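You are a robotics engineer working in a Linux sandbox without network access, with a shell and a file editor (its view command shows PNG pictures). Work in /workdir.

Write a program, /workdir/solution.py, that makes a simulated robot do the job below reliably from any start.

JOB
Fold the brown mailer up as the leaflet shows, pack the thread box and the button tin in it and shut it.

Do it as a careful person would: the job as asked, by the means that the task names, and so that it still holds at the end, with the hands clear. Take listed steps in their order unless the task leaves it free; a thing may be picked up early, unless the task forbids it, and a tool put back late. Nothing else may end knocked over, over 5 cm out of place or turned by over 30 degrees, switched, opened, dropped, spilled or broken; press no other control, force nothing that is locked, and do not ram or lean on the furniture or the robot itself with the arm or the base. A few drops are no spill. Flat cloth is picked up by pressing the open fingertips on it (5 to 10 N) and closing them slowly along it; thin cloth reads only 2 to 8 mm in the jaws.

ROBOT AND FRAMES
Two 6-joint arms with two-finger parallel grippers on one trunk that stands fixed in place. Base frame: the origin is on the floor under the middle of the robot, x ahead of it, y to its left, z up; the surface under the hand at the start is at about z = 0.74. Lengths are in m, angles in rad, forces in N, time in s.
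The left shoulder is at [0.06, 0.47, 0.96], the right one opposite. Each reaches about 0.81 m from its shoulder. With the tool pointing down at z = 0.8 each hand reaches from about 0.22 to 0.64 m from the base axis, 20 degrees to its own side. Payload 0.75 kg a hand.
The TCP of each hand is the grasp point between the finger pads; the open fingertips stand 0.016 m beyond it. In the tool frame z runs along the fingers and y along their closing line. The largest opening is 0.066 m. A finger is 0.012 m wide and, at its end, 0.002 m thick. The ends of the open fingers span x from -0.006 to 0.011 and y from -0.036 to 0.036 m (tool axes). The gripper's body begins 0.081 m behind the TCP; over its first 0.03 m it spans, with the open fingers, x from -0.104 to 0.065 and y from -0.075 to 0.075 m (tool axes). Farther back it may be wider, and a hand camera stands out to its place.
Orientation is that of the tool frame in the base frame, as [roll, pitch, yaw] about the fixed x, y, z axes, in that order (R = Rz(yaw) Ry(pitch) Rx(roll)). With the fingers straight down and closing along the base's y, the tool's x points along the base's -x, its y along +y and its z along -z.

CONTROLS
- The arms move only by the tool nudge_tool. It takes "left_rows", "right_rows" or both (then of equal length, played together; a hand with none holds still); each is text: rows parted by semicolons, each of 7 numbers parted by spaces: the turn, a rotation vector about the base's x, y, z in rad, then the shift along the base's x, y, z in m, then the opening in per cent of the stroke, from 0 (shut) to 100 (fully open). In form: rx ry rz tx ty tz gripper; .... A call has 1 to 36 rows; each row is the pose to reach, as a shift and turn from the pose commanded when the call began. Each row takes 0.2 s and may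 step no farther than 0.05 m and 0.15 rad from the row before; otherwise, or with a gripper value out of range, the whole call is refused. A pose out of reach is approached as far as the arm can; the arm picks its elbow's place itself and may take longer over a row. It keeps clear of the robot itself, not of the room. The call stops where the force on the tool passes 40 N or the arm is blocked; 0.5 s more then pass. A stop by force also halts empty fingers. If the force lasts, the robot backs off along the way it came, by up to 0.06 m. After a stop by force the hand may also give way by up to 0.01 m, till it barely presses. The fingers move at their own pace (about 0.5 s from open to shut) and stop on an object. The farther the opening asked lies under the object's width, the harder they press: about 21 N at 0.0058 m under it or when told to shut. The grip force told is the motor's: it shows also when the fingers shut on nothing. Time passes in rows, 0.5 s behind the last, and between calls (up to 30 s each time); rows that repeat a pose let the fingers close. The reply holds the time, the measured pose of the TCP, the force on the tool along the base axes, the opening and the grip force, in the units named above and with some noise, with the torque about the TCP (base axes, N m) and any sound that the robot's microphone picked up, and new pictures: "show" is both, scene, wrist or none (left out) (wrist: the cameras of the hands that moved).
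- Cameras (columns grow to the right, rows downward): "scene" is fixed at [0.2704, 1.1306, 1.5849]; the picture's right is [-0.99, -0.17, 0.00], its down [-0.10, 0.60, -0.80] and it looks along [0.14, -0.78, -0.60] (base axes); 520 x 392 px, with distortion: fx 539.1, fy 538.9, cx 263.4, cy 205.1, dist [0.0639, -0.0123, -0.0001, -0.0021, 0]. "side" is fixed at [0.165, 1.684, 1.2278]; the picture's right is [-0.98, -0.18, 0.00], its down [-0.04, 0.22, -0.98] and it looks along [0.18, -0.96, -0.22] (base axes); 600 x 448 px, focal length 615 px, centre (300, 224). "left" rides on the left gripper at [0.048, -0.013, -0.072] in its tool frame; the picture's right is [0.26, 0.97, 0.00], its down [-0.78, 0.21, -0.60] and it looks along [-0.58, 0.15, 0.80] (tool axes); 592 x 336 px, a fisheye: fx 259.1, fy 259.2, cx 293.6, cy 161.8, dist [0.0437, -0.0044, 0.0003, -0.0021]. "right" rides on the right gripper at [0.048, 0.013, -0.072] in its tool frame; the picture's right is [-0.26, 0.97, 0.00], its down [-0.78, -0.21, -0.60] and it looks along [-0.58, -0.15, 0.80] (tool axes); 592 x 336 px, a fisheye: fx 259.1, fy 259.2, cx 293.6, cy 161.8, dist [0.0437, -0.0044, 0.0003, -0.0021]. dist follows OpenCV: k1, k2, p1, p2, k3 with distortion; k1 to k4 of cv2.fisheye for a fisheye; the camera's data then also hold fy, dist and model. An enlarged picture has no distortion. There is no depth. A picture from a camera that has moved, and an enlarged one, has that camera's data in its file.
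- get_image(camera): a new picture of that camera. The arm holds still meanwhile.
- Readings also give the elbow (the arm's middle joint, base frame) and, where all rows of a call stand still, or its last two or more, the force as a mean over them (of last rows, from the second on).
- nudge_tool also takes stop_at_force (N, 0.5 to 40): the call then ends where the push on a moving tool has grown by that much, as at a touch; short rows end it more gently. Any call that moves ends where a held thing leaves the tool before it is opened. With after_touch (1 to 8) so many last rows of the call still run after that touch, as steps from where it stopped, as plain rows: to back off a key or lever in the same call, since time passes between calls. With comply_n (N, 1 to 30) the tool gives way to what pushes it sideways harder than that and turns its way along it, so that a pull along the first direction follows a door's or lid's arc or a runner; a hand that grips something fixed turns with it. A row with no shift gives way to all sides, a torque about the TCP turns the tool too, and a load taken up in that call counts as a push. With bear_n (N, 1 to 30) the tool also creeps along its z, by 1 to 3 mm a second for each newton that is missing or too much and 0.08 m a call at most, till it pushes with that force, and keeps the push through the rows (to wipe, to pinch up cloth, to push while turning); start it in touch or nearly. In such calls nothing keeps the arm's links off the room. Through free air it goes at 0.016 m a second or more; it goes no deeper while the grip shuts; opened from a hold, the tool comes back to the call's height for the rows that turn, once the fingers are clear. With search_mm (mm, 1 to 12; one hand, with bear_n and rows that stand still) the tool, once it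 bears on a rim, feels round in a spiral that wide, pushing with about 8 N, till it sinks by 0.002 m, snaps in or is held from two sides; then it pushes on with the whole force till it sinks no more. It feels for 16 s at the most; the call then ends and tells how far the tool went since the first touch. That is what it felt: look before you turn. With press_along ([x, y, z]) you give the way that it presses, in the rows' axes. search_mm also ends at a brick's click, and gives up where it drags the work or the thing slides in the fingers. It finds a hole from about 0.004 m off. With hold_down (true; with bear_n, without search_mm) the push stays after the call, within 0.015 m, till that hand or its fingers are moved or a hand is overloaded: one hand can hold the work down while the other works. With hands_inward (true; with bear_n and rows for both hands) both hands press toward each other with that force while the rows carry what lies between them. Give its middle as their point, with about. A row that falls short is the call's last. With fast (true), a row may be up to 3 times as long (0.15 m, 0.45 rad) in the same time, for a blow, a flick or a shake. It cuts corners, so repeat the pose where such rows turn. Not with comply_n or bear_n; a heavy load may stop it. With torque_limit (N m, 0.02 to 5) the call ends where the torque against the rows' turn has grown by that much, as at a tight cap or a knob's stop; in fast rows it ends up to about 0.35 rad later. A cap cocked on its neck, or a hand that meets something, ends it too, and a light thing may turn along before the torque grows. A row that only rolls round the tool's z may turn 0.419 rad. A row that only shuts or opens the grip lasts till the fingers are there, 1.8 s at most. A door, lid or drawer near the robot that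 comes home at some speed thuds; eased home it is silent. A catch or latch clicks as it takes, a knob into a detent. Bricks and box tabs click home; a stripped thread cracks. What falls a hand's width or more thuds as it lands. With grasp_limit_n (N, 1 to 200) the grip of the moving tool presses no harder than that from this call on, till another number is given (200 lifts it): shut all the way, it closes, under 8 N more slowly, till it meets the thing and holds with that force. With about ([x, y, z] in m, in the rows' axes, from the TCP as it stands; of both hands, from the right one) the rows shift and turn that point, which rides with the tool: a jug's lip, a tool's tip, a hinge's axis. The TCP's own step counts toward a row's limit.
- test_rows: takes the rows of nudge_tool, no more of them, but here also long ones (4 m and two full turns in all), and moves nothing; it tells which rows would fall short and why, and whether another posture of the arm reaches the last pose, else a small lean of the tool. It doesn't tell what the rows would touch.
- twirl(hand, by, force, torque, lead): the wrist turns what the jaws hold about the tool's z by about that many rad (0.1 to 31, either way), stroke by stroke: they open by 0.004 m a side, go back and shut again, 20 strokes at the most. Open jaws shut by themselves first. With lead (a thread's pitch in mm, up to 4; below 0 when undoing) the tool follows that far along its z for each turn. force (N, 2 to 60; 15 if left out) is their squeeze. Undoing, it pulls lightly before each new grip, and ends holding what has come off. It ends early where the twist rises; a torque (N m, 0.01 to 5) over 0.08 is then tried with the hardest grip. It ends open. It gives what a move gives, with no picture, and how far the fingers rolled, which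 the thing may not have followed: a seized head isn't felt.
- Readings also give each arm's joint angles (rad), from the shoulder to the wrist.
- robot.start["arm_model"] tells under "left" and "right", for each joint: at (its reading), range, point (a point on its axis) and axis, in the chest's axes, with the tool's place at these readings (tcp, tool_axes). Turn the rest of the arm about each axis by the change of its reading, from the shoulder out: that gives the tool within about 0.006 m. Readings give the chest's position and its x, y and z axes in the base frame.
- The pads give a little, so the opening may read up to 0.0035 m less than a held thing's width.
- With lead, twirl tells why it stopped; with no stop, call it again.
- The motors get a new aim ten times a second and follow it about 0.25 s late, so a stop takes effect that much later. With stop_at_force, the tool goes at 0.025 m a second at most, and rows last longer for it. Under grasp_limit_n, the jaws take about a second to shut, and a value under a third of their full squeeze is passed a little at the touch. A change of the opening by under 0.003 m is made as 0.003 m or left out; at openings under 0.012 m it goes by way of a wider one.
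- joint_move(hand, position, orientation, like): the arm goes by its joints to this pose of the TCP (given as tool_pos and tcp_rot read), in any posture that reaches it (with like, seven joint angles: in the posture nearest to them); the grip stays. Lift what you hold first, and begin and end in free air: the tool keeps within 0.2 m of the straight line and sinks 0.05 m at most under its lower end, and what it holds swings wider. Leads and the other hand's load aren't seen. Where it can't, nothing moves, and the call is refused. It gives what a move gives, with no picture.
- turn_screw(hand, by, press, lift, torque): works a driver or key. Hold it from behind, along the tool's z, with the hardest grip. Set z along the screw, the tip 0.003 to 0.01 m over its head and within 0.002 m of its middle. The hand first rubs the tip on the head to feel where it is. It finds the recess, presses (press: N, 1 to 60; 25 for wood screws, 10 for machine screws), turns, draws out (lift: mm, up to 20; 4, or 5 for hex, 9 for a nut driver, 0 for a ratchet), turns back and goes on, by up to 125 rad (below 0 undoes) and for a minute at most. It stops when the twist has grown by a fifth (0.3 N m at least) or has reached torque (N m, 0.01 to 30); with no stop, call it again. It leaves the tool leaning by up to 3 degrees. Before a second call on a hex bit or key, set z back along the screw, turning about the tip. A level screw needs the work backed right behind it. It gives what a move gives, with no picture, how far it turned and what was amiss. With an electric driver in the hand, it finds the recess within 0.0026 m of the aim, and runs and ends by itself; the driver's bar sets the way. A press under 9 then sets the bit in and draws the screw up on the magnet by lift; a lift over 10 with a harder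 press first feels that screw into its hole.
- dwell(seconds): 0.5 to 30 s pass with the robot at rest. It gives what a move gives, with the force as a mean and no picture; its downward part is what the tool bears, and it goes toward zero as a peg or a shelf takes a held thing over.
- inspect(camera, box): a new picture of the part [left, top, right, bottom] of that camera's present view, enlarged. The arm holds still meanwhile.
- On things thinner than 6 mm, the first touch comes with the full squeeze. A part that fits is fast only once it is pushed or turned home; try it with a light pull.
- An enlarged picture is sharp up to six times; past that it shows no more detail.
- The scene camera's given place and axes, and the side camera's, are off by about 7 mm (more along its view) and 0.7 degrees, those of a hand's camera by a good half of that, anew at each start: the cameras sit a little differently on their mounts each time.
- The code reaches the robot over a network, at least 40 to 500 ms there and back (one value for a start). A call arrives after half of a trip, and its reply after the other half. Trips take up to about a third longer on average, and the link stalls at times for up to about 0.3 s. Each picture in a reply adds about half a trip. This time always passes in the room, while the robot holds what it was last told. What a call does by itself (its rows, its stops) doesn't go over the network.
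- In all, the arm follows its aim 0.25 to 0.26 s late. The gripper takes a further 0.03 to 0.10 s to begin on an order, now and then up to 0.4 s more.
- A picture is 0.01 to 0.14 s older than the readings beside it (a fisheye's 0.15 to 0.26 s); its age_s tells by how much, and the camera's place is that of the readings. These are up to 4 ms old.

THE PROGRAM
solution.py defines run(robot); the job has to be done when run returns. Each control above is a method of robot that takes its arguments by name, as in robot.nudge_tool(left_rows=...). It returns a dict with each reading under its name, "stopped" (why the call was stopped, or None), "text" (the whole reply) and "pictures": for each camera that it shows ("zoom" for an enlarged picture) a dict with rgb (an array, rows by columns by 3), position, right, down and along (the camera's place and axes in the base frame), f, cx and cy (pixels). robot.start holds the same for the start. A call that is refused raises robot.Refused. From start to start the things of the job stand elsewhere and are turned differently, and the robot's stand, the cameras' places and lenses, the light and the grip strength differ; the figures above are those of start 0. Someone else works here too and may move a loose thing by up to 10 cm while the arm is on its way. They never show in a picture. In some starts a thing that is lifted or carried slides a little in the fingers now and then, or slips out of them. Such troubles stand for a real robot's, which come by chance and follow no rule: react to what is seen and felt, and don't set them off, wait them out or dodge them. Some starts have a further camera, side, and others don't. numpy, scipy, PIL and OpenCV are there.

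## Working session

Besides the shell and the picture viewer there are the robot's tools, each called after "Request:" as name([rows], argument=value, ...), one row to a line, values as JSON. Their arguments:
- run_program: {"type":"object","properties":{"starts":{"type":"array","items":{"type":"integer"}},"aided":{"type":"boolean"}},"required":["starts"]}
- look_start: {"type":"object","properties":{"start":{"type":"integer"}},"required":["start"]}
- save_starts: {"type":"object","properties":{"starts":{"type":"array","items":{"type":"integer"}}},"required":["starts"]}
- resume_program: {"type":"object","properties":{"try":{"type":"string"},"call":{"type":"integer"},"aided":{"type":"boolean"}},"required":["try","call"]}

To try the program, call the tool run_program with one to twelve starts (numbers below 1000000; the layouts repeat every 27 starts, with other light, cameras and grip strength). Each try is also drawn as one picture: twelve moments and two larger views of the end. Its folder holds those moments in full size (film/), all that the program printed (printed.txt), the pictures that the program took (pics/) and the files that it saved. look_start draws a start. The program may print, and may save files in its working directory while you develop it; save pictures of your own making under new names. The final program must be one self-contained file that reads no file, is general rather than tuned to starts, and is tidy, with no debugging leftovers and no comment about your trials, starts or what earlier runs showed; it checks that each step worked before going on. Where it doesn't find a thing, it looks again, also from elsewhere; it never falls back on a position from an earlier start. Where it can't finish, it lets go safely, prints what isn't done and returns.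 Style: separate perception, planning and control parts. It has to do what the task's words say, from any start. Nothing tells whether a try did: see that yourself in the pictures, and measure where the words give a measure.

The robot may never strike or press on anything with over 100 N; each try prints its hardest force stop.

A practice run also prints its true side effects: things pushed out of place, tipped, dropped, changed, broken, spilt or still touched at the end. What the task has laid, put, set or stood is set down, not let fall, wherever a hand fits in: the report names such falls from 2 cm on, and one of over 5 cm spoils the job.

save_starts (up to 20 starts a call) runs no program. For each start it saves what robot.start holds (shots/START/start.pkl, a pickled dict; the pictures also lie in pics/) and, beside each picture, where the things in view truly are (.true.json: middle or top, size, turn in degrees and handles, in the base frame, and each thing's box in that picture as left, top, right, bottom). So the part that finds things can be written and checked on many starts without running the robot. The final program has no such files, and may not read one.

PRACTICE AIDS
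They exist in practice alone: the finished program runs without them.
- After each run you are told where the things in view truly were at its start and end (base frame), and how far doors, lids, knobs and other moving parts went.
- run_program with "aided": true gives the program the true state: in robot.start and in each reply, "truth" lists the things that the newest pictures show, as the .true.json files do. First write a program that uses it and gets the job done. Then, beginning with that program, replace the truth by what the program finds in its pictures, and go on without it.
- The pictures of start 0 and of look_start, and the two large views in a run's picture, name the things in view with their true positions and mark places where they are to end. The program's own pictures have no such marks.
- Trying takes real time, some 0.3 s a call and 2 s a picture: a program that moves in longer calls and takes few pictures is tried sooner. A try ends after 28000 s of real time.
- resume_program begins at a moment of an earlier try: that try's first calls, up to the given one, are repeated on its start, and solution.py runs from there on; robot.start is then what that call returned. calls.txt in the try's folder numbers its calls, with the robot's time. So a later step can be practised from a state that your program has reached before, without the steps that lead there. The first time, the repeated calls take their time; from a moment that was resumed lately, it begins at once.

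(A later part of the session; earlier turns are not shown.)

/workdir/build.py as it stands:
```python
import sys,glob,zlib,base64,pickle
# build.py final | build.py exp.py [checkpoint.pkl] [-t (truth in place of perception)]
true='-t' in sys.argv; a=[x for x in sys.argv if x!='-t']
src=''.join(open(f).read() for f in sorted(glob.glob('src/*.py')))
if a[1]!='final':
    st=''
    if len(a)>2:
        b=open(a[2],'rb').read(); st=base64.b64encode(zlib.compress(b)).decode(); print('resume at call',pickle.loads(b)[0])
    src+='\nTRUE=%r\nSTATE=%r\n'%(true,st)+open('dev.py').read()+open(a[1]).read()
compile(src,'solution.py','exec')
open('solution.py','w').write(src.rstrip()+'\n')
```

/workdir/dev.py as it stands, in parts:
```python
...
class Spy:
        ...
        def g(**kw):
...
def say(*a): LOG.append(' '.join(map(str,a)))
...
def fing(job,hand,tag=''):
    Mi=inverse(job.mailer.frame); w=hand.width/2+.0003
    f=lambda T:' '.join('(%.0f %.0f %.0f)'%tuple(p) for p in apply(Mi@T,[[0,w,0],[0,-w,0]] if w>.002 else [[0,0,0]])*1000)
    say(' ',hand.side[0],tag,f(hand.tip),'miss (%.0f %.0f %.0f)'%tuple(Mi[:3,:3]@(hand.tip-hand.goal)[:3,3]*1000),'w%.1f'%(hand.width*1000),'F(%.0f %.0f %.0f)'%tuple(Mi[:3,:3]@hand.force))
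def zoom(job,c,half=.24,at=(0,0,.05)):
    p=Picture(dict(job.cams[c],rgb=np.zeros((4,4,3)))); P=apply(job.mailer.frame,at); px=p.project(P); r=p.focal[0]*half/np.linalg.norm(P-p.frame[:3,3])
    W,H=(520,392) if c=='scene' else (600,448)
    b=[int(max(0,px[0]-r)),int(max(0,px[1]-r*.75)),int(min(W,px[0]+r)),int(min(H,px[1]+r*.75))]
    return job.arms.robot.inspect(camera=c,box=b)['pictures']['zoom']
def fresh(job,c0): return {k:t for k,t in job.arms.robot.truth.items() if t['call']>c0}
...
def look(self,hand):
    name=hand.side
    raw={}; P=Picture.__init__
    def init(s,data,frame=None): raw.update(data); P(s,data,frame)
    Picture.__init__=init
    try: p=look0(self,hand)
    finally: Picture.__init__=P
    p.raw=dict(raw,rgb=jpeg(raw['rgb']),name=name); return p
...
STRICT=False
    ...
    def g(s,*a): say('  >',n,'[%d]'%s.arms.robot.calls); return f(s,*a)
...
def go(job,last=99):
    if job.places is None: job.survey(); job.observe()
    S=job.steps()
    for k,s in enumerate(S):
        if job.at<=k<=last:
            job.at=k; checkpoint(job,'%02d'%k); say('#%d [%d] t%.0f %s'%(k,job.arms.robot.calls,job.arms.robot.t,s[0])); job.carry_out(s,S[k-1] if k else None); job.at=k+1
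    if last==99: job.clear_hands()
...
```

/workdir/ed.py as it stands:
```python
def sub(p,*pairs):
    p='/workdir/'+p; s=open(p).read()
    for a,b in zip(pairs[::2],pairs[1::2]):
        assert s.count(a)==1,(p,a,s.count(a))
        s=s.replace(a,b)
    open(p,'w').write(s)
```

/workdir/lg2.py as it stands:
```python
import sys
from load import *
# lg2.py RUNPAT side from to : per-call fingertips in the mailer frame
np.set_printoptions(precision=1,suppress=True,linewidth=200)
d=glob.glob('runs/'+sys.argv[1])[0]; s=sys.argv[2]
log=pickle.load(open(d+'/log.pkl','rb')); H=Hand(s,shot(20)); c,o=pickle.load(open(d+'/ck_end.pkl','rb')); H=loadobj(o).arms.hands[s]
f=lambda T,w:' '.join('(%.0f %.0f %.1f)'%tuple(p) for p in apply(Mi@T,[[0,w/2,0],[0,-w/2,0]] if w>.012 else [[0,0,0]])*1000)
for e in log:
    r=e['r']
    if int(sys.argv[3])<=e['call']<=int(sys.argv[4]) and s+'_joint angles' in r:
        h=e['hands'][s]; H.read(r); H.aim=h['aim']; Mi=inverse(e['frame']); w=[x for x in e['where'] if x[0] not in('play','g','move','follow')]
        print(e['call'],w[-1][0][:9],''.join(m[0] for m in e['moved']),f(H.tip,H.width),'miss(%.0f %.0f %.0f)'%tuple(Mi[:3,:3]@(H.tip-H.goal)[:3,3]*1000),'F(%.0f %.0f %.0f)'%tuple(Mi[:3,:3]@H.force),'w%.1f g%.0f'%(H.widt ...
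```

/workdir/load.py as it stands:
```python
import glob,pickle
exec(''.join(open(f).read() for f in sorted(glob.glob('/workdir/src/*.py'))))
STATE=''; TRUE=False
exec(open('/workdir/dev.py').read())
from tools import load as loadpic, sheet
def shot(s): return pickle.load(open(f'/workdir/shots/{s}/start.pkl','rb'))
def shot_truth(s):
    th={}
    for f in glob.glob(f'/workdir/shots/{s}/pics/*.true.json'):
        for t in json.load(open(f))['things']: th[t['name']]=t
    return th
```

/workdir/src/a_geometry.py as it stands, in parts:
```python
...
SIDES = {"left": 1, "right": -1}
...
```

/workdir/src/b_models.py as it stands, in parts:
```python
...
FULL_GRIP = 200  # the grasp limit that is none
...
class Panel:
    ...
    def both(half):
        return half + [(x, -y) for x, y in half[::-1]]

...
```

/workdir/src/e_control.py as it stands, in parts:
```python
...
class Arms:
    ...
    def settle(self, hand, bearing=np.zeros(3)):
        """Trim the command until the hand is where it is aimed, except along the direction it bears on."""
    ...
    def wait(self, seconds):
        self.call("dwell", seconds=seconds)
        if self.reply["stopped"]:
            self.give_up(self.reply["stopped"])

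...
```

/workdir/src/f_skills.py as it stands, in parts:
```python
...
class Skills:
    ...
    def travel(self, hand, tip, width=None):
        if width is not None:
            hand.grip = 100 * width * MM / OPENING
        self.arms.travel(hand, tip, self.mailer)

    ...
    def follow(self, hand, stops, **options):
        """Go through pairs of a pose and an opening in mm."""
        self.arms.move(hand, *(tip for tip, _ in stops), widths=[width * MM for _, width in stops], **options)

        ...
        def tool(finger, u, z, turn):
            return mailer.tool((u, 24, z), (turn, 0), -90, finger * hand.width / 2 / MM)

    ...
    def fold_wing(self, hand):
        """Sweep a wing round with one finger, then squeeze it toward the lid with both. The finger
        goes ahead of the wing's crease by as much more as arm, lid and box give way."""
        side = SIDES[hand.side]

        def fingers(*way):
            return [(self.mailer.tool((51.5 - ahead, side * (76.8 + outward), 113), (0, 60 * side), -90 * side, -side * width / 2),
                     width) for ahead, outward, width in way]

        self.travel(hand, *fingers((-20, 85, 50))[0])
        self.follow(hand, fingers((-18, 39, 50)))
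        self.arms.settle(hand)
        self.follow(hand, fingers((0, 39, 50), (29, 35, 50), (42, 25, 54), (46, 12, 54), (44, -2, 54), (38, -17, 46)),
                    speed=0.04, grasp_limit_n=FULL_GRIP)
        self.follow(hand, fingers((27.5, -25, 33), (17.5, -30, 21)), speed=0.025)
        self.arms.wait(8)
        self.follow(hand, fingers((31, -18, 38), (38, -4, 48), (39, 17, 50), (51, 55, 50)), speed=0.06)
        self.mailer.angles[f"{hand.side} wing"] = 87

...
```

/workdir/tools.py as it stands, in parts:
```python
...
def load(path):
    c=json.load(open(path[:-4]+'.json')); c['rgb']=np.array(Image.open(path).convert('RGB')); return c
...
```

```bash
cd /workdir && cat > t_w.py <<'EOF'
import sys,pickle,glob
# t_w.py RUNPAT from to : truth angles at each observation
for d in sorted(glob.glob('runs/'+sys.argv[1])):
    obs=pickle.load(open(d+'/obs.pkl','rb')); out=[]
    for o in obs:
        if o['kind']!='mailer' or not int(sys.argv[2])<=o['step']<=int(sys.argv[3]): continue
        T=o['truth']; g=lambda n:'%.0f'%T[n]['now'] if n in T else '?'
        out.append('%d:%s/%s/b%s/l%s%s'%(o['call'],g('left lid wing'),g('right lid wing'),g('back wall'),g('lid'),(o['holder'] or ' ')[0]))
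    print(d[5:],' '.join(out))
EOF
python3 t_w.py '072_*' 15 18;  python3 t_w.py '069_*' 15 18; python3 lg2.py 072_start26 right 481 495 | cut -c1-150; python3 lg2.py 072_start26 right 523 536 | cut -c1-150;  python3 lg2.py 072_start22 right 452 462 | cut -c1-150
```

```text
072_start10 387:6/?/b90/l-1r 394:6/-1/b?/l-1  402:6/-1/b90/l-1r 417:88/-1/b?/l-1  425:88/-1/b89/l-1l 436:88/-1/b90/l1l 451:88/91/b?/l-1  467:89/91/b?/l? 
072_start11 380:6/-0/b89/l-1r 394:87/-0/b?/l-1  401:87/-0/b90/l-1l 412:87/-1/b90/l0l 425:87/29/b?/l2  429:87/29/b?/l2  439:101/29/b90/l0l 446:86/29/b?/l-1  453:86/29/b90/l-1l 466:86/89/b?/l-1  479:89/89/b?/l? 
072_start19 389:6/-1/b89/l-1r 403:87/-1/b?/l-0  411:87/-1/b90/l-0l 418:87/-1/b?/l-0  428:101/-1/b90/l-1l 435:87/-1/b?/l-1  443:87/-1/b90/l-1l 455:87/-1/b90/l1l 468:87/89/b?/l-1  481:89/89/b?/l? 
072_start21 390:7/-1/b89/l-1r 405:87/-1/b?/l-1  412:87/-1/b90/l-1l 424:87/-1/b89/l1l 437:87/86/b?/l-0  445:101/86/b90/l-0l 452:87/86/b?/l-1  467:89/89/b?/l? 
072_start22 418:4/-1/b90/l-1r 433:88/-1/b?/l-1  440:88/-1/b90/l-1l 451:88/-1/b90/l1l 464:88/89/b?/l-1  482:89/89/b?/l? 
072_start24 393:7/-1/b89/l-1r 408:88/-1/b?/l-1  415:88/-1/b90/l-1l 427:88/-1/b90/l1l 441:88/89/b?/l-1  457:89/89/b?/l? 
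072_start25 396:6/?/b90/l-0r 403:6/-1/b?/l-0  411:6/-1/b90/l-0r 425:85/-1/b?/l-1  433:85/-1/b90/l-1l 445:85/-1/b90/l2l 459:85/88/b?/l-1  473:89/89/b?/l? 
072_start26 443:7/-1/b90/l-1r 445:7/-1/b90/l-1r 447:7/-1/b90/l-1r 461:87/-1/b?/l-1  468:87/-1/b90/l-1l 470:87/-1/b90/l-1l 480:87/-1/b90/l2l 495:87/29/b?/l1  499:87/29/b?/l1  507:103/29/b91/l1l 514:81/28/b?/l-1  522:81/28/b90/l-1l 536:81/87/b?/l-1  550:80/87/b?/l7  560:80/87/b?/l7  569:105/87/b90/l8l 576:82/87/b?/l8  590:89/89/b?/l? 
072_start4 403:6/-1/b89/l-1r 418:86/-1/b?/l-1  425:86/-1/b89/l-1l 437:86/-1/b89/l-1l 450:86/16/b?/l1  454:86/16/b?/l1  464:100/16/b90/l0l 471:86/16/b?/l0  479:86/16/b90/l0l 494:86/86/b?/l-1  507:89/89/b?/l? 
072_start9 381:6/-1/b89/l-1r 394:88/-1/b?/l-1  402:88/-1/b90/l-1l 414:88/-1/b90/l-1l 427:88/90/b?/l-1  440:89/90/b?/l? 
069_start10 
069_start13 416:7/-1/b89/l-1r 430:87/-1/b?/l-0  437:87/-1/b90/l-0l 449:87/-1/b90/l-0l 462:87/25/b?/l2  466:87/25/b?/l2  476:100/25/b90/l1l 483:87/25/b?/l1  490:87/24/b90/l1l 503:87/87/b?/l-1  516:89/89/b?/l? 
069_start15 387:6/-1/b89/l-1r 394:6/-1/b?/l-1  403:6/-1/b90/l-1r 410:6/-1/b?/l-1  418:6/-1/b90/l-1r 432:86/-1/b?/l-1  440:86/-1/b90/l-1l 452:86/-1/b90/l1l 465:86/88/b?/l-1  480:89/89/b?/l? 
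069_start16 384:6/1/b90/l-1r 399:86/1/b?/l-1  407:86/1/b90/l-1l 419:86/-1/b89/l-1l 434:86/89/b?/l-1  447:89/89/b?/l? 
069_start17 430:4/-1/b89/l-1r 445:88/-1/b?/l-1  453:87/-1/b90/l-1l 464:87/-1/b89/l-1l 477:87/88/b?/l-1  490:89/89/b?/l? 
069_start18 397:6/1/b89/l-1r 411:87/1/b?/l-1  418:87/1/b90/l-1l 430:87/-1/b90/l-0l 443:87/88/b?/l-1  456:89/89/b?/l? 
069_start2 384:6/-1/b89/l-1r 391:6/-1/b?/l-1  399:6/-1/b89/l-1r 406:6/-1/b?/l-1  414:6/-1/b90/l-1r 428:86/-1/b?/l-1  436:86/-1/b90/l-1l 448:86/-1/b90/l1l 461:86/87/b?/l-1  474:89/89/b?/l? 
069_start4 
069_start6 380:6/-1/b89/l-1r 394:85/-1/b?/l-1  402:85/-1/b90/l-1l 414:85/-1/b90/l2l 429:85/88/b?/l-1  443:89/89/b?/l? 
069_start9 
481 call r (72 -162 111.3) (122 -162 111.5) miss(0 -0 -2) F(-0 0 3) w49.6 g0  
482 call r (69 -116 110.1) (118 -116 110.1) miss(-1 0 -3) F(-9 -6 4) w49.6 g0  
483 call r (68 -116 111.4) (118 -115 111.3) miss(-1 0 -2) F(-9 -4 2) w49.6 g0  
484 call r (71 -117 114.6) (121 -116 114.9) miss(1 -1 2) F(-10 -5 3) w49.6 g0  
485 call r (38 -77 114.1) (84 -80 114.6) miss(24 -19 1) F(-6 -12 4) w45.9 g0  
486 call r (50 -58 115.2) (71 -59 115.4) miss(16 -12 2) F(-8 -9 6) w20.7 g0  
487 call  (50 -57 114.7) (70 -57 114.9) miss(16 -10 2) F(-3 -6 3) w20.7 g0  
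488 call r (0 -132 112.5) (51 -131 112.2) miss(-0 0 -1) F(9 6 -6) w50.3 g0  
489 call l (1 -133 113.0) (51 -132 112.6) miss(0 -1 -0) F(10 6 -6) w50.3 g0  
490 call l (1 -133 113.0) (51 -132 112.6) miss(0 -1 -0) F(8 5 -7) w50.3 g0  
491 call l (0 -132 113.7) (51 -132 113.4) miss(-0 -1 1) F(8 4 -5) w50.3 g0  
492 call l (0 -132 114.4) (51 -132 114.2) miss(-0 -1 1) F(4 3 -4) w50.3 g0  
493 call r (-6 -104 232.6) (1 -149 184.5) miss(-2 -1 -2) F(2 0 -6) w66.0 g0  
523 call r (72 -165 109.0) (122 -165 109.0) miss(0 -3 -4) F(2 1 2) w50.0 g0  
524 call r (69 -118 110.6) (119 -118 110.7) miss(-1 -2 -2) F(-8 -7 3) w50.0 g0  
525 call r (69 -115 112.5) (119 -115 112.2) miss(-0 1 -1) F(-6 -5 3) w50.0 g0  
526 call r (13 -59 112.0) (59 -59 112.3) miss(-0 1 -1) F(-7 -9 3) w45.9 g0  
527 call r (35 -48 112.1) (57 -48 112.1) miss(1 -1 -1) F(-8 -9 3) w21.8 g0  
528 call  (36 -47 112.5) (57 -47 112.6) miss(2 0 -0) F(-4 -7 3) w21.4 g0  
529 call r (-0 -133 110.9) (51 -133 110.6) miss(-0 -1 -2) F(7 7 -6) w51.3 g0  
530 call l (-1 -133 110.6) (50 -133 110.4) miss(-1 -1 -2) F(6 5 -7) w51.3 g0  
531 call l (-1 -133 111.6) (50 -133 111.4) miss(-1 -1 -1) F(5 5 -8) w51.3 g0  
532 call l (-1 -133 111.6) (50 -133 111.4) miss(-1 -1 -1) F(5 3 -6) w51.3 g0  
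533 call l (-1 -133 112.0) (50 -133 111.8) miss(-1 -1 -1) F(4 4 -5) w51.3 g0  
534 call r (13 -105 233.0) (27 -148 184.7) miss(-0 -2 -1) F(-1 1 -6) w66.0 g0  
452 call r (74 -161 112.2) (124 -162 112.6) miss(2 0 -1) F(1 1 3) w50.0 g0  
453 call r (69 -115 112.1) (119 -115 111.9) miss(-1 1 -1) F(-9 -4 4) w50.0 g0  
454 call r (13 -59 111.4) (59 -59 111.5) miss(-1 1 -2) F(-8 -7 4) w46.2 g0  
455 call r (36 -47 110.3) (57 -47 110.4) miss(2 -1 -3) F(-9 -7 2) w21.3 g1  
456 call  (37 -47 108.6) (58 -47 108.7) miss(3 -1 -4) F(-3 -5 2) w21.3 g0  
457 call r (-2 -133 108.7) (49 -133 108.4) miss(-2 -1 -5) F(8 6 -5) w51.1 g0  
458 call l (-2 -133 109.2) (49 -133 108.8) miss(-2 -2 -4) F(8 5 -7) w51.1 g0  
459 call l (-2 -133 109.4) (49 -133 109.0) miss(-2 -1 -4) F(7 5 -5) w51.1 g0  
460 call l (-2 -133 110.4) (49 -133 110.1) miss(-2 -1 -3) F(7 5 -6) w51.1 g0  
461 call l (-3 -133 110.6) (48 -133 110.2) miss(-3 -1 -3) F(5 3 -5) w51.1 g0  
462 call r (-4 -103 229.7) (3 -147 181.3) miss(-0 0 -3) F(2 2 -5) w66.1 g0  
```

```bash
cd /workdir && python3 lg2.py 072_start4 right 438 445 | cut -c1-150; echo; python3 lg2.py 072_start11 right 413 420 | cut -c1-150; echo; python3 lg2.py 069_start13 right 450 457 | cut -c1-150; cat > t_w2.py <<'EOF'
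import sys,pickle,glob
for d in sorted(glob.glob('runs/069*')+glob.glob('runs/072*')+glob.glob('runs/068*')):
    obs=pickle.load(open(d+'/obs.pkl','rb')); T={}; first=None
    for o in obs:
        if o['kind']!='mailer': continue
        T.update(o['truth'])
        if o['step']==17 and 'right wing' in o['changed'] and first is None: first=o; TT=dict(T)
    if first is None: continue
    g=lambda n:'%.1f'%TT[n]['now'] if n in TT else '?'
    t=TT['brown mailer']
    print(d[5:],'RW',g('right lid wing'),'RT',g('right wall top'),'RI',g('right inner wall'),'RO',g('right outer wall'),'LT',g('left wall top'),'err',((first['frame'][:3,3]-t['centre'])*1000).round(1))
EOF
python3 t_w2.py; grep -n -i -B1 -A3 "wing" src/b_models.py | head -60
```

```text
438 call r (71 -164 107.7) (121 -165 107.7) miss(-1 -3 -5) F(1 1 4) w50.0 g0  
439 call r (71 -116 112.9) (121 -117 112.6) miss(2 -1 -0) F(-9 -5 4) w50.0 g0  
440 call r (36 -74 111.1) (80 -76 111.5) miss(22 -15 -2) F(-4 -10 4) w44.8 g0  
441 call r (44 -54 111.0) (65 -54 111.1) miss(10 -7 -2) F(-6 -8 4) w20.5 g0  
442 call  (45 -53 111.4) (65 -53 111.5) miss(10 -6 -1) F(-2 -5 2) w20.5 g0  
443 call r (-3 -133 109.6) (47 -132 109.2) miss(-3 -1 -3) F(8 6 -7) w50.2 g0  
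444 call l (-3 -133 110.3) (47 -132 110.0) miss(-3 -1 -3) F(7 6 -7) w50.2 g0  
445 call l (-4 -133 109.8) (47 -133 109.3) miss(-4 -1 -3) F(7 5 -6) w50.2 g0  

413 call r (71 -164 109.2) (121 -164 109.2) miss(-0 -2 -4) F(2 0 3) w49.8 g0  
414 call r (70 -114 112.1) (120 -115 111.8) miss(0 1 -1) F(-9 -6 3) w49.8 g0  
415 call r (37 -78 111.2) (83 -80 111.9) miss(24 -19 -1) F(-6 -12 4) w45.9 g0  
416 call r (50 -57 112.0) (70 -58 112.1) miss(15 -11 -1) F(-7 -9 3) w20.5 g0  
417 call  (49 -56 111.4) (70 -56 111.5) miss(15 -9 -1) F(-3 -6 4) w20.5 g0  
418 call r (-3 -133 109.8) (49 -132 109.4) miss(-2 -1 -3) F(9 5 -6) w51.2 g0  
419 call l (-3 -133 109.2) (48 -133 108.8) miss(-3 -1 -4) F(8 6 -6) w51.2 g0  
420 call l (-3 -133 109.4) (48 -133 109.0) miss(-3 -1 -4) F(7 5 -5) w51.2 g0  

450 call r (71 -164 108.4) (121 -164 108.3) miss(-0 -2 -6) F(1 -1 3) w49.8 g0  
451 call r (68 -119 112.8) (118 -119 112.7) miss(0 0 -1) F(-7 -6 4) w49.8 g0  
452 call r (38 -75 111.7) (84 -77 112.3) miss(24 -16 -2) F(-4 -10 4) w45.9 g0  
453 call r (46 -54 112.7) (67 -55 112.7) miss(12 -8 -1) F(-5 -8 3) w21.0 g0  
454 call  (47 -52 112.8) (68 -53 112.9) miss(13 -6 -1) F(-3 -7 2) w21.0 g0  
455 call r (-3 -133 110.2) (47 -133 109.9) miss(-4 -1 -4) F(8 6 -7) w50.4 g0  
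456 call l (-4 -134 109.7) (47 -133 109.4) miss(-4 -2 -4) F(8 5 -7) w50.4 g0  
457 call l (-3 -134 110.2) (47 -134 109.9) miss(-4 -2 -4) F(8 5 -5) w50.4 g0  
068_start11 RW 30.0 RT 80.7 RI 98.5 RO 89.6 LT 86.1 err [10.2  0.7 -1.2]
068_start14 RW 89.8 RT 80.0 RI 99.2 RO 89.6 LT 85.1 err [-3.9  3.3  0.2]
068_start5 RW 88.3 RT 82.5 RI 96.7 RO 89.6 LT 83.9 err [ 2.4  0.4 -0.3]
069_start13 RW 24.6 RT 82.1 RI 97.1 RO 89.6 LT 86.9 err [ 7.3  4.3 -2.8]
069_start15 RW 87.7 RT 84.3 RI 95.0 RO 89.5 LT 87.9 err [-3.2  2.2  0.7]
069_start16 RW 88.7 RT 83.6 RI 95.7 RO 89.6 LT 91.7 err [ 2.8 -0.1 -0.1]
069_start17 RW 87.6 RT 87.3 RI 92.0 RO 89.5 LT 84.9 err [ 7.6  0.5 -1.4]
069_start18 RW 87.6 RT 83.5 RI 95.8 RO 89.6 LT 85.2 err [-1.9  3.2 -1.1]
069_start2 RW 87.4 RT 81.7 RI 97.6 RO 89.6 LT 83.6 err [-0.5  3.1  0.6]
069_start6 RW 88.1 RT 83.7 RI 95.5 RO 89.5 LT 85.2 err [ 2.2  5.2 -0.3]
072_start10 RW 90.8 RT 86.4 RI 92.9 RO 89.5 LT 90.1 err [ 3.3  4.4 -0.4]
072_start11 RW 28.7 RT 82.2 RI 97.0 RO 89.6 LT 88.8 err [11.7  1.7 -0.7]
072_start19 RW 89.4 RT 85.6 RI 93.7 RO 89.5 LT 83.5 err [ 7.   4.6 -0. ]
072_start21 RW 86.5 RT 83.2 RI 96.0 RO 89.6 LT 87.0 err [5.9 4.  0.1]
072_start22 RW 89.2 RT 81.8 RI 97.4 RO 89.6 LT 93.2 err [2.4 3.3 0.4]
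072_start24 RW 89.4 RT 86.9 RI 92.4 RO 89.5 LT 92.8 err [-7.9 -0.3 -0.4]
072_start25 RW 88.1 RT 81.4 RI 97.8 RO 89.6 LT 84.1 err [-3.2  4.3  1.1]
072_start26 RW 28.6 RT 86.2 RI 93.1 RO 89.5 LT 87.1 err [10.2  2.6 -1.2]
072_start4 RW 16.5 RT 82.7 RI 96.5 RO 89.6 LT 93.8 err [13.9  2.9 -0.8]
072_start9 RW 89.5 RT 85.3 RI 94.0 RO 89.5 LT 87.4 err [3.2 0.8 0.1]
38-    ear = [(55, 84.8), (55, 128.5), (58.5, 132), (93, 132), (107, 108), (108.5, 84.8)]
39:    wing = [(113.5, 76.8), (113.8, 83), (119.6, 97.3), (135, 112.8), (155, 126.6), (186, 126.6), (203.7, 76.8)]
40-    for side, s in SIDES.items():
41-        def add(name, parent, y, outline, creases):
42-            panels[f"{side} {name}"] = Panel(parent, (0, s * y), (0, s), [(a, s * b) for a, b in outline], creases)
--
48-        add("back ear", "back", 84.8, ear, {5})
49:        add("wing", "lid", 76.8, wing, {6})
50-    return panels
51-
52-
--
54-CREASES = list(PANELS)[1:]  # each is named for the panel that it turns
55:FLAPS = [name for name in CREASES if name.endswith(("ear", "wing", "tuck"))]
56-
57-
58-def panel_frames(angles):
```

```bash
cd /workdir
cat src/d_planning.py; sed -n 58,150p src/b_models.py
```

```text
# ---------------------------------------------------------------- planning

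def survey_poses(hand, mailer):
    """Poses that show the blank to a hand's camera from differing postures."""
    spot = apply(mailer, [0.03, 0.03 * SIDES[hand.side], 0])
    way = spot - hand.kinematics.shoulder
    facing = rot(UP * np.arctan2(way[1], way[0]))
    poses = []
    for back, aside, spin, distance in [(10, 0, 0, 0.14), (35, -20, 60, 0.12), (0, 15, 100, 0.11),
                                        (35, 0, 0, 0.09), (30, 25, -50, 0.12), (5, -20, -100, 0.11)]:
        for more in [*range(0, 60, 5), -10, -20, -30]:
            rotation = facing @ attitude((-back - more, aside), spin)
            tip = pose(rotation, spot - rotation[:, 2] * (distance + abs(more) * MM))
            if ease(hand, [tip]) > 0.1 and tip[2, 3] > TABLE_Z + 0.06:
                poses.append(tip)
                break
    return poses


def drawn_back(tip, distance):
    return shifted(tip, -distance * tip[:3, 2])


def ease(hand, way):
    """How safely a hand can follow straight lines through the poses; below 0 it cannot."""
    tips = [between(a, b, part) for a, b in zip(way, way[1:]) for part in (0, 0.25, 0.5, 0.75)] + [way[-1]]
    rows = [hand.joints_for(tip) for tip in tips]
    margin = min(hand.kinematics.margin(joints) for joints in rows)
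    if margin < 0 or np.abs(np.diff(rows + rows[-1:], axis=0)).max() > 0.7:
        return -1.0
    return min(margin, 10 * min(platform_distance(hand_points(tip, OPENING)) for tip in tips) - 0.01)


def easiest(options, rate, enough=0.15):
    """The first option that rates well enough, else the best."""
    best = (0.0, None)
    for option in options:
        rating = rate(option)
        if rating >= enough:
            return option
        best = max(best, (rating, option), key=lambda pair: pair[0])
    if best[1] is None:
        raise Failure("a place is out of the hand's reach")
    return best[1]


def arm_solid(hand, joints):
    """Points of a hand and its forearm, and their radii."""
    tip, axes = hand.tip_at(joints), hand.kinematics.chain(joints)[1]
    points = np.vstack([hand_points(tip, hand.grip * OPENING / 100), apply(tip, hand.load)])
    forearm = np.linspace(axes[2], axes[4], 10)
    return np.vstack([points, forearm]), np.r_[np.zeros(len(points)), np.full(len(forearm), 0.04)]


def clearance(hand, joints, mailer, other):
    """The least distance of an arm from the mailer, the other arm, the platform and low things on the table."""
    (points, radii), (others, other_radii) = arm_solid(hand, joints), arm_solid(other, other.aim)
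    gaps, nearest = cKDTree(others).query(points)
    return min((mailer.distance(points) - radii).min(), (gaps - radii - other_radii[nearest]).min(),
               platform_distance(points), points[:, 2].min() - TABLE_Z - 0.02)


def rest_pose(hand):
    side = SIDES[hand.side]
    return pose(attitude(spin=-30 * side), (0.34, 0.33 * side, 0.98))


def watch_poses(hand, mailer):
    """Poses beside the mailer from which the hand's camera sees all of it, the best first."""
    side, (x, y) = SIDES[hand.side], mailer.frame[:2, 3]
    poses = [pose(attitude((15, 45 * side), -15 * side), (x + 0.01, y + 0.125 * side, TABLE_Z + 0.21)),
             pose(attitude((0, 15 * side), -50 * side), (np.clip(x - 0.05, 0.28, 0.34), y + 0.2 * side, TABLE_Z + 0.225)),
             rest_pose(hand)]
    if mailer.angles["lid"] > 45:  # only a low view shows how far the lid stands over the walls
        poses.insert(0, pose(attitude((12, 68 * side), -15 * side), (x - 0.005, y + 0.19 * side, TABLE_Z + 0.125)))
    return ([tip for tip in poses if hand.margin(tip) > 0.08] + poses[-1:] * 2)[:3]


def look_down_pose(hand, spot):
    """A pose that shows a spot on the table to the hand's camera, clear of its fingers."""
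    way = np.append(unit((hand.kinematics.shoulder - spot)[:2]), 0)
    rotations = [attitude(lean * way[:2], spin) for lean in (15, 30, 45) for spin in (180, 90 * SIDES[hand.side])]
    spots = [spot + way * max(0, np.linalg.norm((hand.kinematics.shoulder - spot)[:2]) - reach) for reach in (1, 0.6)]
    return easiest([drawn_back(pose(rotation, spot), 0.19) for spot in spots for rotation in rotations], hand.margin)


def front_grasp(hand, mailer, angle):
    """The pose in which a hand straddles the front wall, when this stands at that angle."""
    side = SIDES[hand.side]
    return mailer.tool((-51.5 - 48 / np.tan(np.radians(angle)), 28 * side, 42), (0, 38 if side > 0 else -45), -90 * side)


def front_ease(hand, mailer, target):
    grasp = front_grasp(hand, mailer, mailer.angles["front"])
    return ease(hand, [drawn_back(grasp, 0.045), grasp, front_grasp(hand, Mailer(target), 90)])


def way_down(mailer, hold):
    """Poses that bring the fingertips down on the flat card at a spot, with a lean and a spin."""
    over = mailer.tool((*hold[0], 12), *hold[1:])
    return [shifted(drawn_back(over, 0.04), 0.03 * UP), over, shifted(over, -9 * MM * UP)]


def flat_hold(hand, mailer):
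    """Where the right hand bears on the flat right side, out of the way of the walls."""
    holds = [((-15, -129), (lean, -41), 89) for lean in (0, -8, -16, -24)]
    return easiest(holds, lambda hold: ease(hand, way_down(mailer, hold)), 0.1)


def drag_holds(hands, mailer, target):
    """For each hand that can, where it bears on its own side of the flat blank all the way to the target."""
    def spare_ease(hand, hold):
        return min(ease(hand, way_down(end, hold)) for end in (mailer, Mailer(target))) - 0.1

    spots = {"left": [(25, 120), (25, 60), (25, 0)], "right": [(25, -130), (25, -185), (-25, -185)]}
    holds = {}
    for hand in hands:
        side = SIDES[hand.side]
        options = [(spot, (ahead, aside * side), -89 * side)
                   for spot in spots[hand.side] for ahead in (0, 12, -12, -24) for aside in (10, 25, 41)]
        with suppress(Failure):
            holds[hand] = easiest(options, partial(spare_ease, hand), 0.05)
    if not holds:
        raise Failure("the mailer lies out of reach")
    return holds


def grasps_of(good):
    """Grasps across a good, first those that lean as the hand must lean in the mailer."""
    return [good.frame @ pose(rot(UP * np.radians(turn)) @ attitude((-lean, 0), 180), 7 * MM * UP)
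            for lean in (17, 9, 0) for turn in range(0, 360, 30 if good.round else 180)]


def grasp_ease(hand, mailer, grasp):
    """How safely a hand can come down to a grasp, past the mailer."""
    way = [shifted(grasp, rise * UP) for rise in (0.08, 0.04, 0)]
    return min(ease(hand, way), 15 * (min(mailer.distance(hand_points(tip, OPENING)).min() for tip in way) - 0.01))


def choose_grasp(hand, good, mailer):
    return easiest(grasps_of(good), partial(grasp_ease, hand, mailer), 0.25)


def corner_spots(lid, tuck, radius=30):
    """Spots in mm on the outer faces of tuck flap and lid, near their crease, when they stand at those angles."""
    frames = panel_frames({"back": 90, "lid": lid, "tuck": tuck})
    return [apply(frames[name], np.array([210.2 + r, 15, -1.5]) * MM) / MM for name, r in (("tuck", radius), ("lid", -radius))]


def on_lid(mailer, lid, lean, width=66):
    """A pose with the rear finger on the lid, and the opening in mm."""
    return mailer.tool(corner_spots(lid, 90)[1], (-lean, 0), -90, width / 2), width


def work_places(table_edge, z):
    """Where the mailer is to lie for prising up its front wall, for the work on its flat sides and for
    the rest: clear of the platform, the table's edge and the tray, and within both hands' reach."""
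    first, second, third = np.maximum([0.378, 0.372, 0.355], table_edge + np.array([0.14, 0.07, 0.07]))
    return [flat_pose(x, y, 0, z) for x, y in ((first, 0.215), (second, 0.215), (third, 0.095 - (third - 0.355) / 2))]


def lies_at(mailer, place, distance, degrees):
    offset = inverse(place) @ mailer.frame
    return np.linalg.norm(offset[:2, 3]) < distance and abs(rotvec(offset[:3, :3])[2]) < np.radians(degrees)


def behind_back_wall(angle, radius, v, gap):
    """A point in mm behind the back wall or the lid, when these stand at that angle."""
    sine, cosine = np.sin(np.radians(angle)), np.cos(np.radians(angle))
    return 51.5 + radius * cosine + gap * sine, v, radius * sine - gap * cosine


def plan_travel(hand, tip, mailer, other):
    """Postures through which a hand gets to a pose, by the joints' direct ways, without touching anything."""
    side, here = SIDES[hand.side], hand.goal
    aside = [shifted(end, shift) for shift in ([0, 0, 0.06], [0, 0.08 * side, 0.06], [0, 0.15 * side, 0.12]) for end in (here, tip)]
    pairs = list(zip(aside[::2], aside[1::2]))
    routes = [()] + [(via,) for via in aside] + pairs + [(rest_pose(hand),)] + [(a, rest_pose(hand), b) for a, b in pairs]
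    routes = [[*map(hand.joints_for, route), hand.joints_near(tip)] for route in routes]
    routes = [route for route in routes if min(map(hand.kinematics.margin, route)) > 0]

    def room(route):
        return min(clearance(hand, joints, mailer, other)
                   for a, b in zip([hand.aim] + route, route) for joints in np.linspace(a, b, int(np.abs(b - a).max() / 0.1) + 3))

    if not routes:
        raise Failure(f"the {hand.side} hand cannot reach {np.round(tip[:3, 3], 2)}")
    at_ends = min(clearance(hand, joints, mailer, other) for joints in (hand.aim, routes[0][-1]))
    return easiest(routes, lambda route: 1 + room(route), 1 + min(0.015, at_ends - 2 * MM))


# For each ear, the hand's lean as it begins to push, its lean at the end, and its spin.
EAR_ATTITUDES = {"left back ear": ((8, 49), (-18, 47), -180), "right back ear": ((-2, -51), (-12, -47), 0),
                 "left front ear": ((15, 45), (15, 45), -180), "right front ear": ((14, -47), (9, -49), 222)}


def beside_ear(hand, mailer, end, angle, radius=35, gap=3):
    """The pose of the shut fingers behind an ear that stands at that angle. They rise as it
    turns and touch it with their tips only, so that its lower edge stays off the card."""
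    name, part = f"{hand.side} {end} ear", np.clip(angle / 60, 0, 1)
    first, last, spin = EAR_ATTITUDES[name]
    flat = ((67 + 8 * part) * (1 if end == "back" else -1), SIDES[hand.side] * (84.8 + radius), -gap)
    u, v, z = apply(panel_frames({**mailer.angles, name: angle})[name], np.array(flat) * MM) / MM
    return mailer.tool((u, v, max(z, 15)), np.add(first, part * np.subtract(last, first)), spin)



def astride_wing(hand, mailer, u, v):
    """A pose of the open hand about a wing of the upright lid, with its rear finger at that place in mm."""
    side = SIDES[hand.side]
    return mailer.tool((u, v * side, 112), (0, 48 * side), -90 * side, 33 * side)


def astride_side(hand, mailer, v, z, width, spin=0, lean=0):
    """A pose of the hand about a side, with its inner finger at that place in mm, and the opening."""
    side = SIDES[hand.side]
    return mailer.tool((-12, side * v, z), (-8, lean * side), (spin - 180) * side, side * width / 2), width


SEARCH_SPOTS = np.array([(x, y, TABLE_Z) for x, y in ((0.4, -0.2), (0.33, -0.07), (0.5, -0.1), (0.5, -0.33), (0.3, -0.35), (0.36, 0.1))])


def panel_frames(angles):
    """Where each panel's part of the flat blank has gone, for crease angles in degrees."""
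    frames = {}
    for name, panel in PANELS.items():
        if panel.parent is None:
            frames[name] = np.eye(4)
        else:
            turn = turn_about(panel.pivot, panel.axis * np.radians(angles.get(name, 0.0)))
            frames[name] = frames[panel.parent] @ turn
    return frames


def rim_samples(panel, spacing=4 * MM):
    """Points along a panel's outline, their outward normals, and whether they lie on a cut edge."""
    ring, points, normals, cut = panel.outline, [], [], []
    sense = np.sign(np.cross(ring, np.roll(ring, -1, 0))[:, 2].sum())
    for i, (a, b) in enumerate(zip(ring, np.roll(ring, -1, 0))):
        count = max(1, int(np.linalg.norm(b - a) / spacing))
        points += [a + (b - a) * (k + 0.5) / count for k in range(count)]
        normals += [sense * np.cross(unit(b - a), UP)] * count
        cut += [i not in panel.creases and count > 1] * count
    return np.array(points), np.array(normals), np.array(cut)


RIM, RIM_NORMALS, RIM_CUT = (np.concatenate(parts) for parts in zip(*map(rim_samples, PANELS.values())))
RIM_PANEL = np.repeat(np.arange(len(PANELS)), [len(rim_samples(panel)[0]) for panel in PANELS.values()])


def inside_outline(outline, points):
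    x, y = points[..., 0, None], points[..., 1, None]
    (x0, y0), (x1, y1) = outline[:, :2].T, np.roll(outline, -1, 0)[:, :2].T
    crosses = ((y0 > y) != (y1 > y)) & (x < x0 + (y - y0) * (x1 - x0) / (y1 - y0 + 1e-15))
    return crosses.sum(-1) % 2 == 1


def panel_distance(name, frame, points):
    """Distance of points from a panel whose part of the flat blank has gone to `frame`."""
    local, ring = apply(inverse(frame), points), PANELS[name].outline[:, :2]
    sides, offsets = np.roll(ring, -1, 0) - ring, local[:, None, :2] - ring
    along = np.clip((offsets * sides).sum(-1) / (sides ** 2).sum(-1), 0, 1)
    aside = np.linalg.norm(offsets - along[..., None] * sides, axis=-1).min(1) * ~inside_outline(ring, local)
    return np.hypot(aside, local[:, 2]) - CARD / 2


def blank_border():
    """Samples of the flat blank's outer border, on its upper face."""
    free = RIM_CUT & ~np.any([inside_outline(p.outline, RIM + 5 * MM * RIM_NORMALS) for p in PANELS.values()], axis=0)
    return RIM[free] + UP * CARD / 2, RIM_NORMALS[free]


def finger_border():
    """Points and tangents of the open fingers' ends, as the hand's own camera sees them."""
    near, far, outer = np.array([[7.5, 33.3, 17.2], [-2.4, 33.3, 17.2], [7.5, 35.5, 17.2]]) * MM
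    up_outer, up_far = np.array([0.208, 0.41, -1]), np.array([-0.348, 0.093, -1])
    rise, part = np.arange(3, 36, 2)[:, None] * MM, np.linspace(0.2, 0.8, 6)[:, None]
    points = np.vstack([outer + rise * up_outer, near + part * (far - near), far + rise * up_far])
    tangents = unit(np.vstack([0 * rise - up_outer, 0 * part + far - near, 0 * rise + up_far]))
    mirror = np.array([1, -1, 1])
    return np.vstack([points, points * mirror]), np.vstack([tangents, -tangents * mirror])


def frustum(low, high):
    """A lattice through a solid between two rectangles, each (height behind the fingertips,
    least x, most x, least y, most y) in mm, in the axes of the tool."""
    def spread(a, b):
        return np.linspace(a, b, int(abs(b - a) / 18) + 2)

    points = []
    for height in spread(low[0], high[0]):
        _, x0, x1, y0, y1 = np.add(low, np.subtract(high, low) * (height - low[0]) / (high[0] - low[0]))
        points += [(x, y, -height) for x in spread(x0, x1) for y in spread(y0, y1)]
    return np.array(points) * MM


FINGER = np.vstack([frustum((0, -5, 5, 0, 2.5), (62, -28, 18, 6, 27)), frustum((70, -26, 16, 6, 27), (80, -23, 14, 6, 27))])
PALM = [frustum((86, -30, 25, -76, 76), (116, -30, 25, -76, 76)), frustum((130, -37, 28, -26, 26), (225, -37, 28, -28, 28)),
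        frustum((113, -112, -64, -22, 22), (158, -102, -32, -22, 22)), frustum((80, 38, 64, -25, 25), (105, 25, 60, -25, 25))]


def hand_parts(tip, width):
    """Points of a hand's convex parts; the two fingers come first."""
    finger = FINGER + [0, width / 2, 0]
    return [apply(tip, part) for part in (finger, finger * [1, -1, 1], *PALM)]


def hand_points(tip, width):
    return np.vstack(hand_parts(tip, width))


def platform_distance(points):
    """Distance of points from the robot's own platform, which overhangs the table."""
    return np.hypot(np.maximum(points[:, 0] - 0.175, 0), np.maximum(points[:, 2] - 0.835, 0)).min()
```

```bash
cd /workdir && python3 - <<'EOF'
from ed import sub
sub('src/f_skills.py','''        """Sweep a wing round with one finger, then squeeze it toward the lid with both. The finger
        goes ahead of the wing's crease by as much more as arm, lid and box give way."""
        side = SIDES[hand.side]

        def fingers(*way):
            return [(self.mailer.tool((51.5 - ahead, side * (76.8 + outward), 113), (0, 60 * side), -90 * side, -side * width / 2),
                     width) for ahead, outward, width in way]

        self.travel(hand, *fingers((-20, 85, 50))[0])
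        self.follow(hand, fingers((-18, 39, 50)))
        self.arms.settle(hand)
        self.follow(hand, fingers((0, 39, 50), (29, 35, 50), (42, 25, 54), (46, 12, 54), (44, -2, 54), (38, -17, 46)),
                    speed=0.04, grasp_limit_n=FULL_GRIP)
        self.follow(hand, fingers((27.5, -25, 33), (17.5, -30, 21)), speed=0.025)
        self.arms.wait(8)
        self.follow(hand, fingers((31, -18, 38), (38, -4, 48), (39, 17, 50), (51, 55, 50)), speed=0.06)
''','''        """Sweep a wing round with one finger, then squeeze it toward the lid with both. The finger rises
        meanwhile, so that it does not pull the lid forward and the wing down on the side wall."""
        side = SIDES[hand.side]

        def fingers(*way):
            return [(self.mailer.tool((51.5 - ahead, side * (76.8 + outward), z), (0, 60 * side), -90 * side,
                                      -side * width / 2), width) for ahead, outward, z, width in way]

        self.travel(hand, *fingers((-20, 85, 110, 50))[0])
        self.follow(hand, fingers((-18, 41, 110, 50)))
        self.arms.settle(hand)
        self.follow(hand, fingers((0, 41, 110, 50), (16, 40, 110, 50), (29, 34, 116, 50), (40, 22, 123, 54)),
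                    speed=0.012, grasp_limit_n=FULL_GRIP)
        self.follow(hand, fingers((45, 10, 125, 54), (44, -2, 123, 54), (38, -17, 117, 46)), speed=0.04)
        self.follow(hand, fingers((27.5, -25, 113, 33), (16.5, -30.5, 113, 20)), speed=0.025)
        self.arms.wait(8)
        self.follow(hand, fingers((31, -18, 113, 38), (38, -4, 113, 48), (39, 17, 113, 50), (51, 55, 113, 50)), speed=0.06)
''')
EOF
cat > exp.py <<'EOF'
def experiment(job):
    global STRICT; STRICT=True
    go(job,17)
EOF
python3 build.py exp.py runs/072_start11/ck_17.pkl
```

```text
resume at call 412
```

Request:
resume_program(try="072_start11", call=412, aided=true)

```text
start 11: the program ran to its end; ended at 864 s after 14 calls; force stops 0; side effects: none; picture: runs/073_start11/film.png
truly, at the start (base frame, m): brown mailer middle [0.342, 0.087, 0.741], turned -76.0 degrees; thread box middle [0.528, -0.209, 0.753], turned -62.0 degrees; brown mailer inside top [0.346, 0.088, 0.743], turned -76.0 degrees; button tin middle [0.455, -0.254, 0.752], turned -48.0 degrees; goods tray middle [0.494, -0.23, 0.746], turned -58.0 degrees; brown mailer right inner wall middle [0.387, -0.09, 0.741], turned to -0.0 degrees (shut 90.0, open 0.0); brown mailer right wall top middle [0.379, -0.059, 0.741], turned to -0.0 degrees (shut 90.0, open 0.0); brown mailer left outer wall middle [0.313, 0.201, 0.741], turned to -0.0 degrees (shut 90.0, open 0.0); brown mailer front wall middle [0.264, 0.067, 0.741], turned to 0.0 degrees (shut 90.0, open 0.0); brown mailer back wall middle [0.421, 0.107, 0.741], turned to -0.0 degrees (shut 90.0, open 0.0); brown mailer left front ear middle [0.238, 0.171, 0.741], turned to -0.0 degrees (shut 90.0, open 0.0); brown mailer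 left back ear middle [0.393, 0.211, 0.741], turned to 0.0 degrees (shut 90.0, open 0.0); brown mailer left wall top middle [0.305, 0.233, 0.741], turned to -0.0 degrees (shut 90.0, open 0.0); brown mailer right front ear middle [0.291, -0.037, 0.741], turned to -0.0 degrees (shut 90.0, open 0.0); brown mailer right outer wall middle [0.371, -0.027, 0.741], turned to -0.0 degrees (shut 90.0, open 0.0); brown mailer left inner wall middle [0.297, 0.264, 0.741], turned to -0.0 degrees (shut 90.0, open 0.0)
truly, at the end (base frame, m): brown mailer middle [0.346, 0.083, 0.741], turned -91.0 degrees; thread box middle [0.353, 0.129, 0.752], turned 168.0 degrees; brown mailer inside top [0.35, 0.083, 0.743], turned -91.0 degrees; button tin middle [0.35, 0.064, 0.751], turned -56.0 degrees; brown mailer right lid wing middle [0.385, -0.015, 0.85], turned to 21.2 degrees (shut 90.0, open 0.0); brown mailer left lid wing middle [0.374, 0.161, 0.849], turned to 86.8 degrees (shut 90.0, open 0.0); brown mailer tuck flap middle [0.368, 0.083, 0.912], turned to 60.4 degrees (shut 90.0, open 0.0); brown mailer right wall top middle [0.345, -0.002, 0.801], turned to 82.2 degrees (shut 90.0, open 0.0); brown mailer left wall top middle [0.348, 0.168, 0.801], turned to 88.1 degrees (shut 90.0, open 0.0); brown mailer lid middle [0.394, 0.082, 0.85], turned to 2.0 degrees (shut 90.0, open 0.0); brown mailer right outer wall middle [0.345, -0.005, 0.771], turned to 89.6 degrees (shut 90.0, open 0.0); brown mailer right inner wall middle [0.345, 0.002, 0.773], turned to 97.0 degrees (shut 90.0, open 0.0); brown mailer right back ear middle [0.373, -0.003, 0.769], turned to 89.5 degrees (shut 90.0, open 0.0); brown mailer left outer wall middle [0.348, 0.172, 0.771], turned to 89.5 degrees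 (shut 90.0, open 0.0); brown mailer left inner wall middle [0.348, 0.165, 0.772], turned to 91.2 degrees (shut 90.0, open 0.0); brown mailer left back ear middle [0.376, 0.168, 0.769], turned to 89.4 degrees (shut 90.0, open 0.0)
truly, parts that move: brown mailer right inner wall turns from 90 (shut) to 0 (open) degrees: -0 at the start, -0 to 111.9 on the way, 97 at the end; brown mailer right wall top turns from 90 (shut) to 0 (open) degrees: -0 at the start, -0 to 98.2 on the way, 82.2 at the end; brown mailer left outer wall turns from 90 (shut) to 0 (open) degrees: -0 at the start, -0 to 90.5 on the way, 89.5 at the end; brown mailer front wall turns from 90 (shut) to 0 (open) degrees: 0 at the start, 0 to 146.7 on the way, 89.5 at the end; brown mailer back wall turns from 90 (shut) to 0 (open) degrees: -0 at the start, -0 to 149.1 on the way, 90.9 at the end; brown mailer left front ear turns from 90 (shut) to 0 (open) degrees: -0 at the start, -23.6 to 163.3 on the way, 89.5 at the end; brown mailer left back ear turns from 90 (shut) to 0 (open) degrees: 0 at the start, -30.8 to 156 on the way, 89.4 at the end; brown mailer left wall top turns from 90 (shut) to 0 (open) degrees: -0 at the start, -0 to 97.6 on the way, 88.1 at the end
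step 17 FAILURE RuntimeError strict experiment:2156 go:2146 carry_out:1996 recover:2131
```

```bash
cd /workdir && cat > exp.py <<'EOF'
def experiment(job):
    S,A,M=job.skills,job.arms,job.mailer; hand=A.right; side=-1
    def fingers(*way):
        return [(M.tool((51.5 - ahead, side * (76.8 + outward), z), (0, 60 * side), -90 * side, -side * width / 2), width) for ahead, outward, z, width in way]
    def rep(tag):
        c0=A.robot.calls; zoom(job,'side' if 'side' in job.cams else 'scene',.09,(0.03,-.08,.09)); A.look(hand); T=fresh(job,c0); g=lambda n:'%.1f'%T[n]['now'] if n in T else '?'
        m=T.get('brown mailer',{}); fing(job,hand,tag); say('     RW',g('right lid wing'),'lid',g('lid'),'back',g('back wall'),'RT',g('right wall top'),m.get('centre'),m.get('yaw'),m.get('tilt'))
    S.travel(hand,*fingers((-20,85,110,50))[0]); S.follow(hand,fingers((-18,41,110,50))); A.settle(hand); rep('0')
    for w in [(0,41,110,50),(8,41,110,50),(16,40,110,50),(23,37,113,50),(29,34,116,50),(35,28,120,52),(40,22,123,54),(45,10,125,54)]:
        S.follow(hand,fingers(w),speed=0.03,grasp_limit_n=FULL_GRIP); rep(str(w[:2]))
EOF
python3 build.py exp.py runs/072_start11/ck_17.pkl
```

```text
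resume at call 412
```

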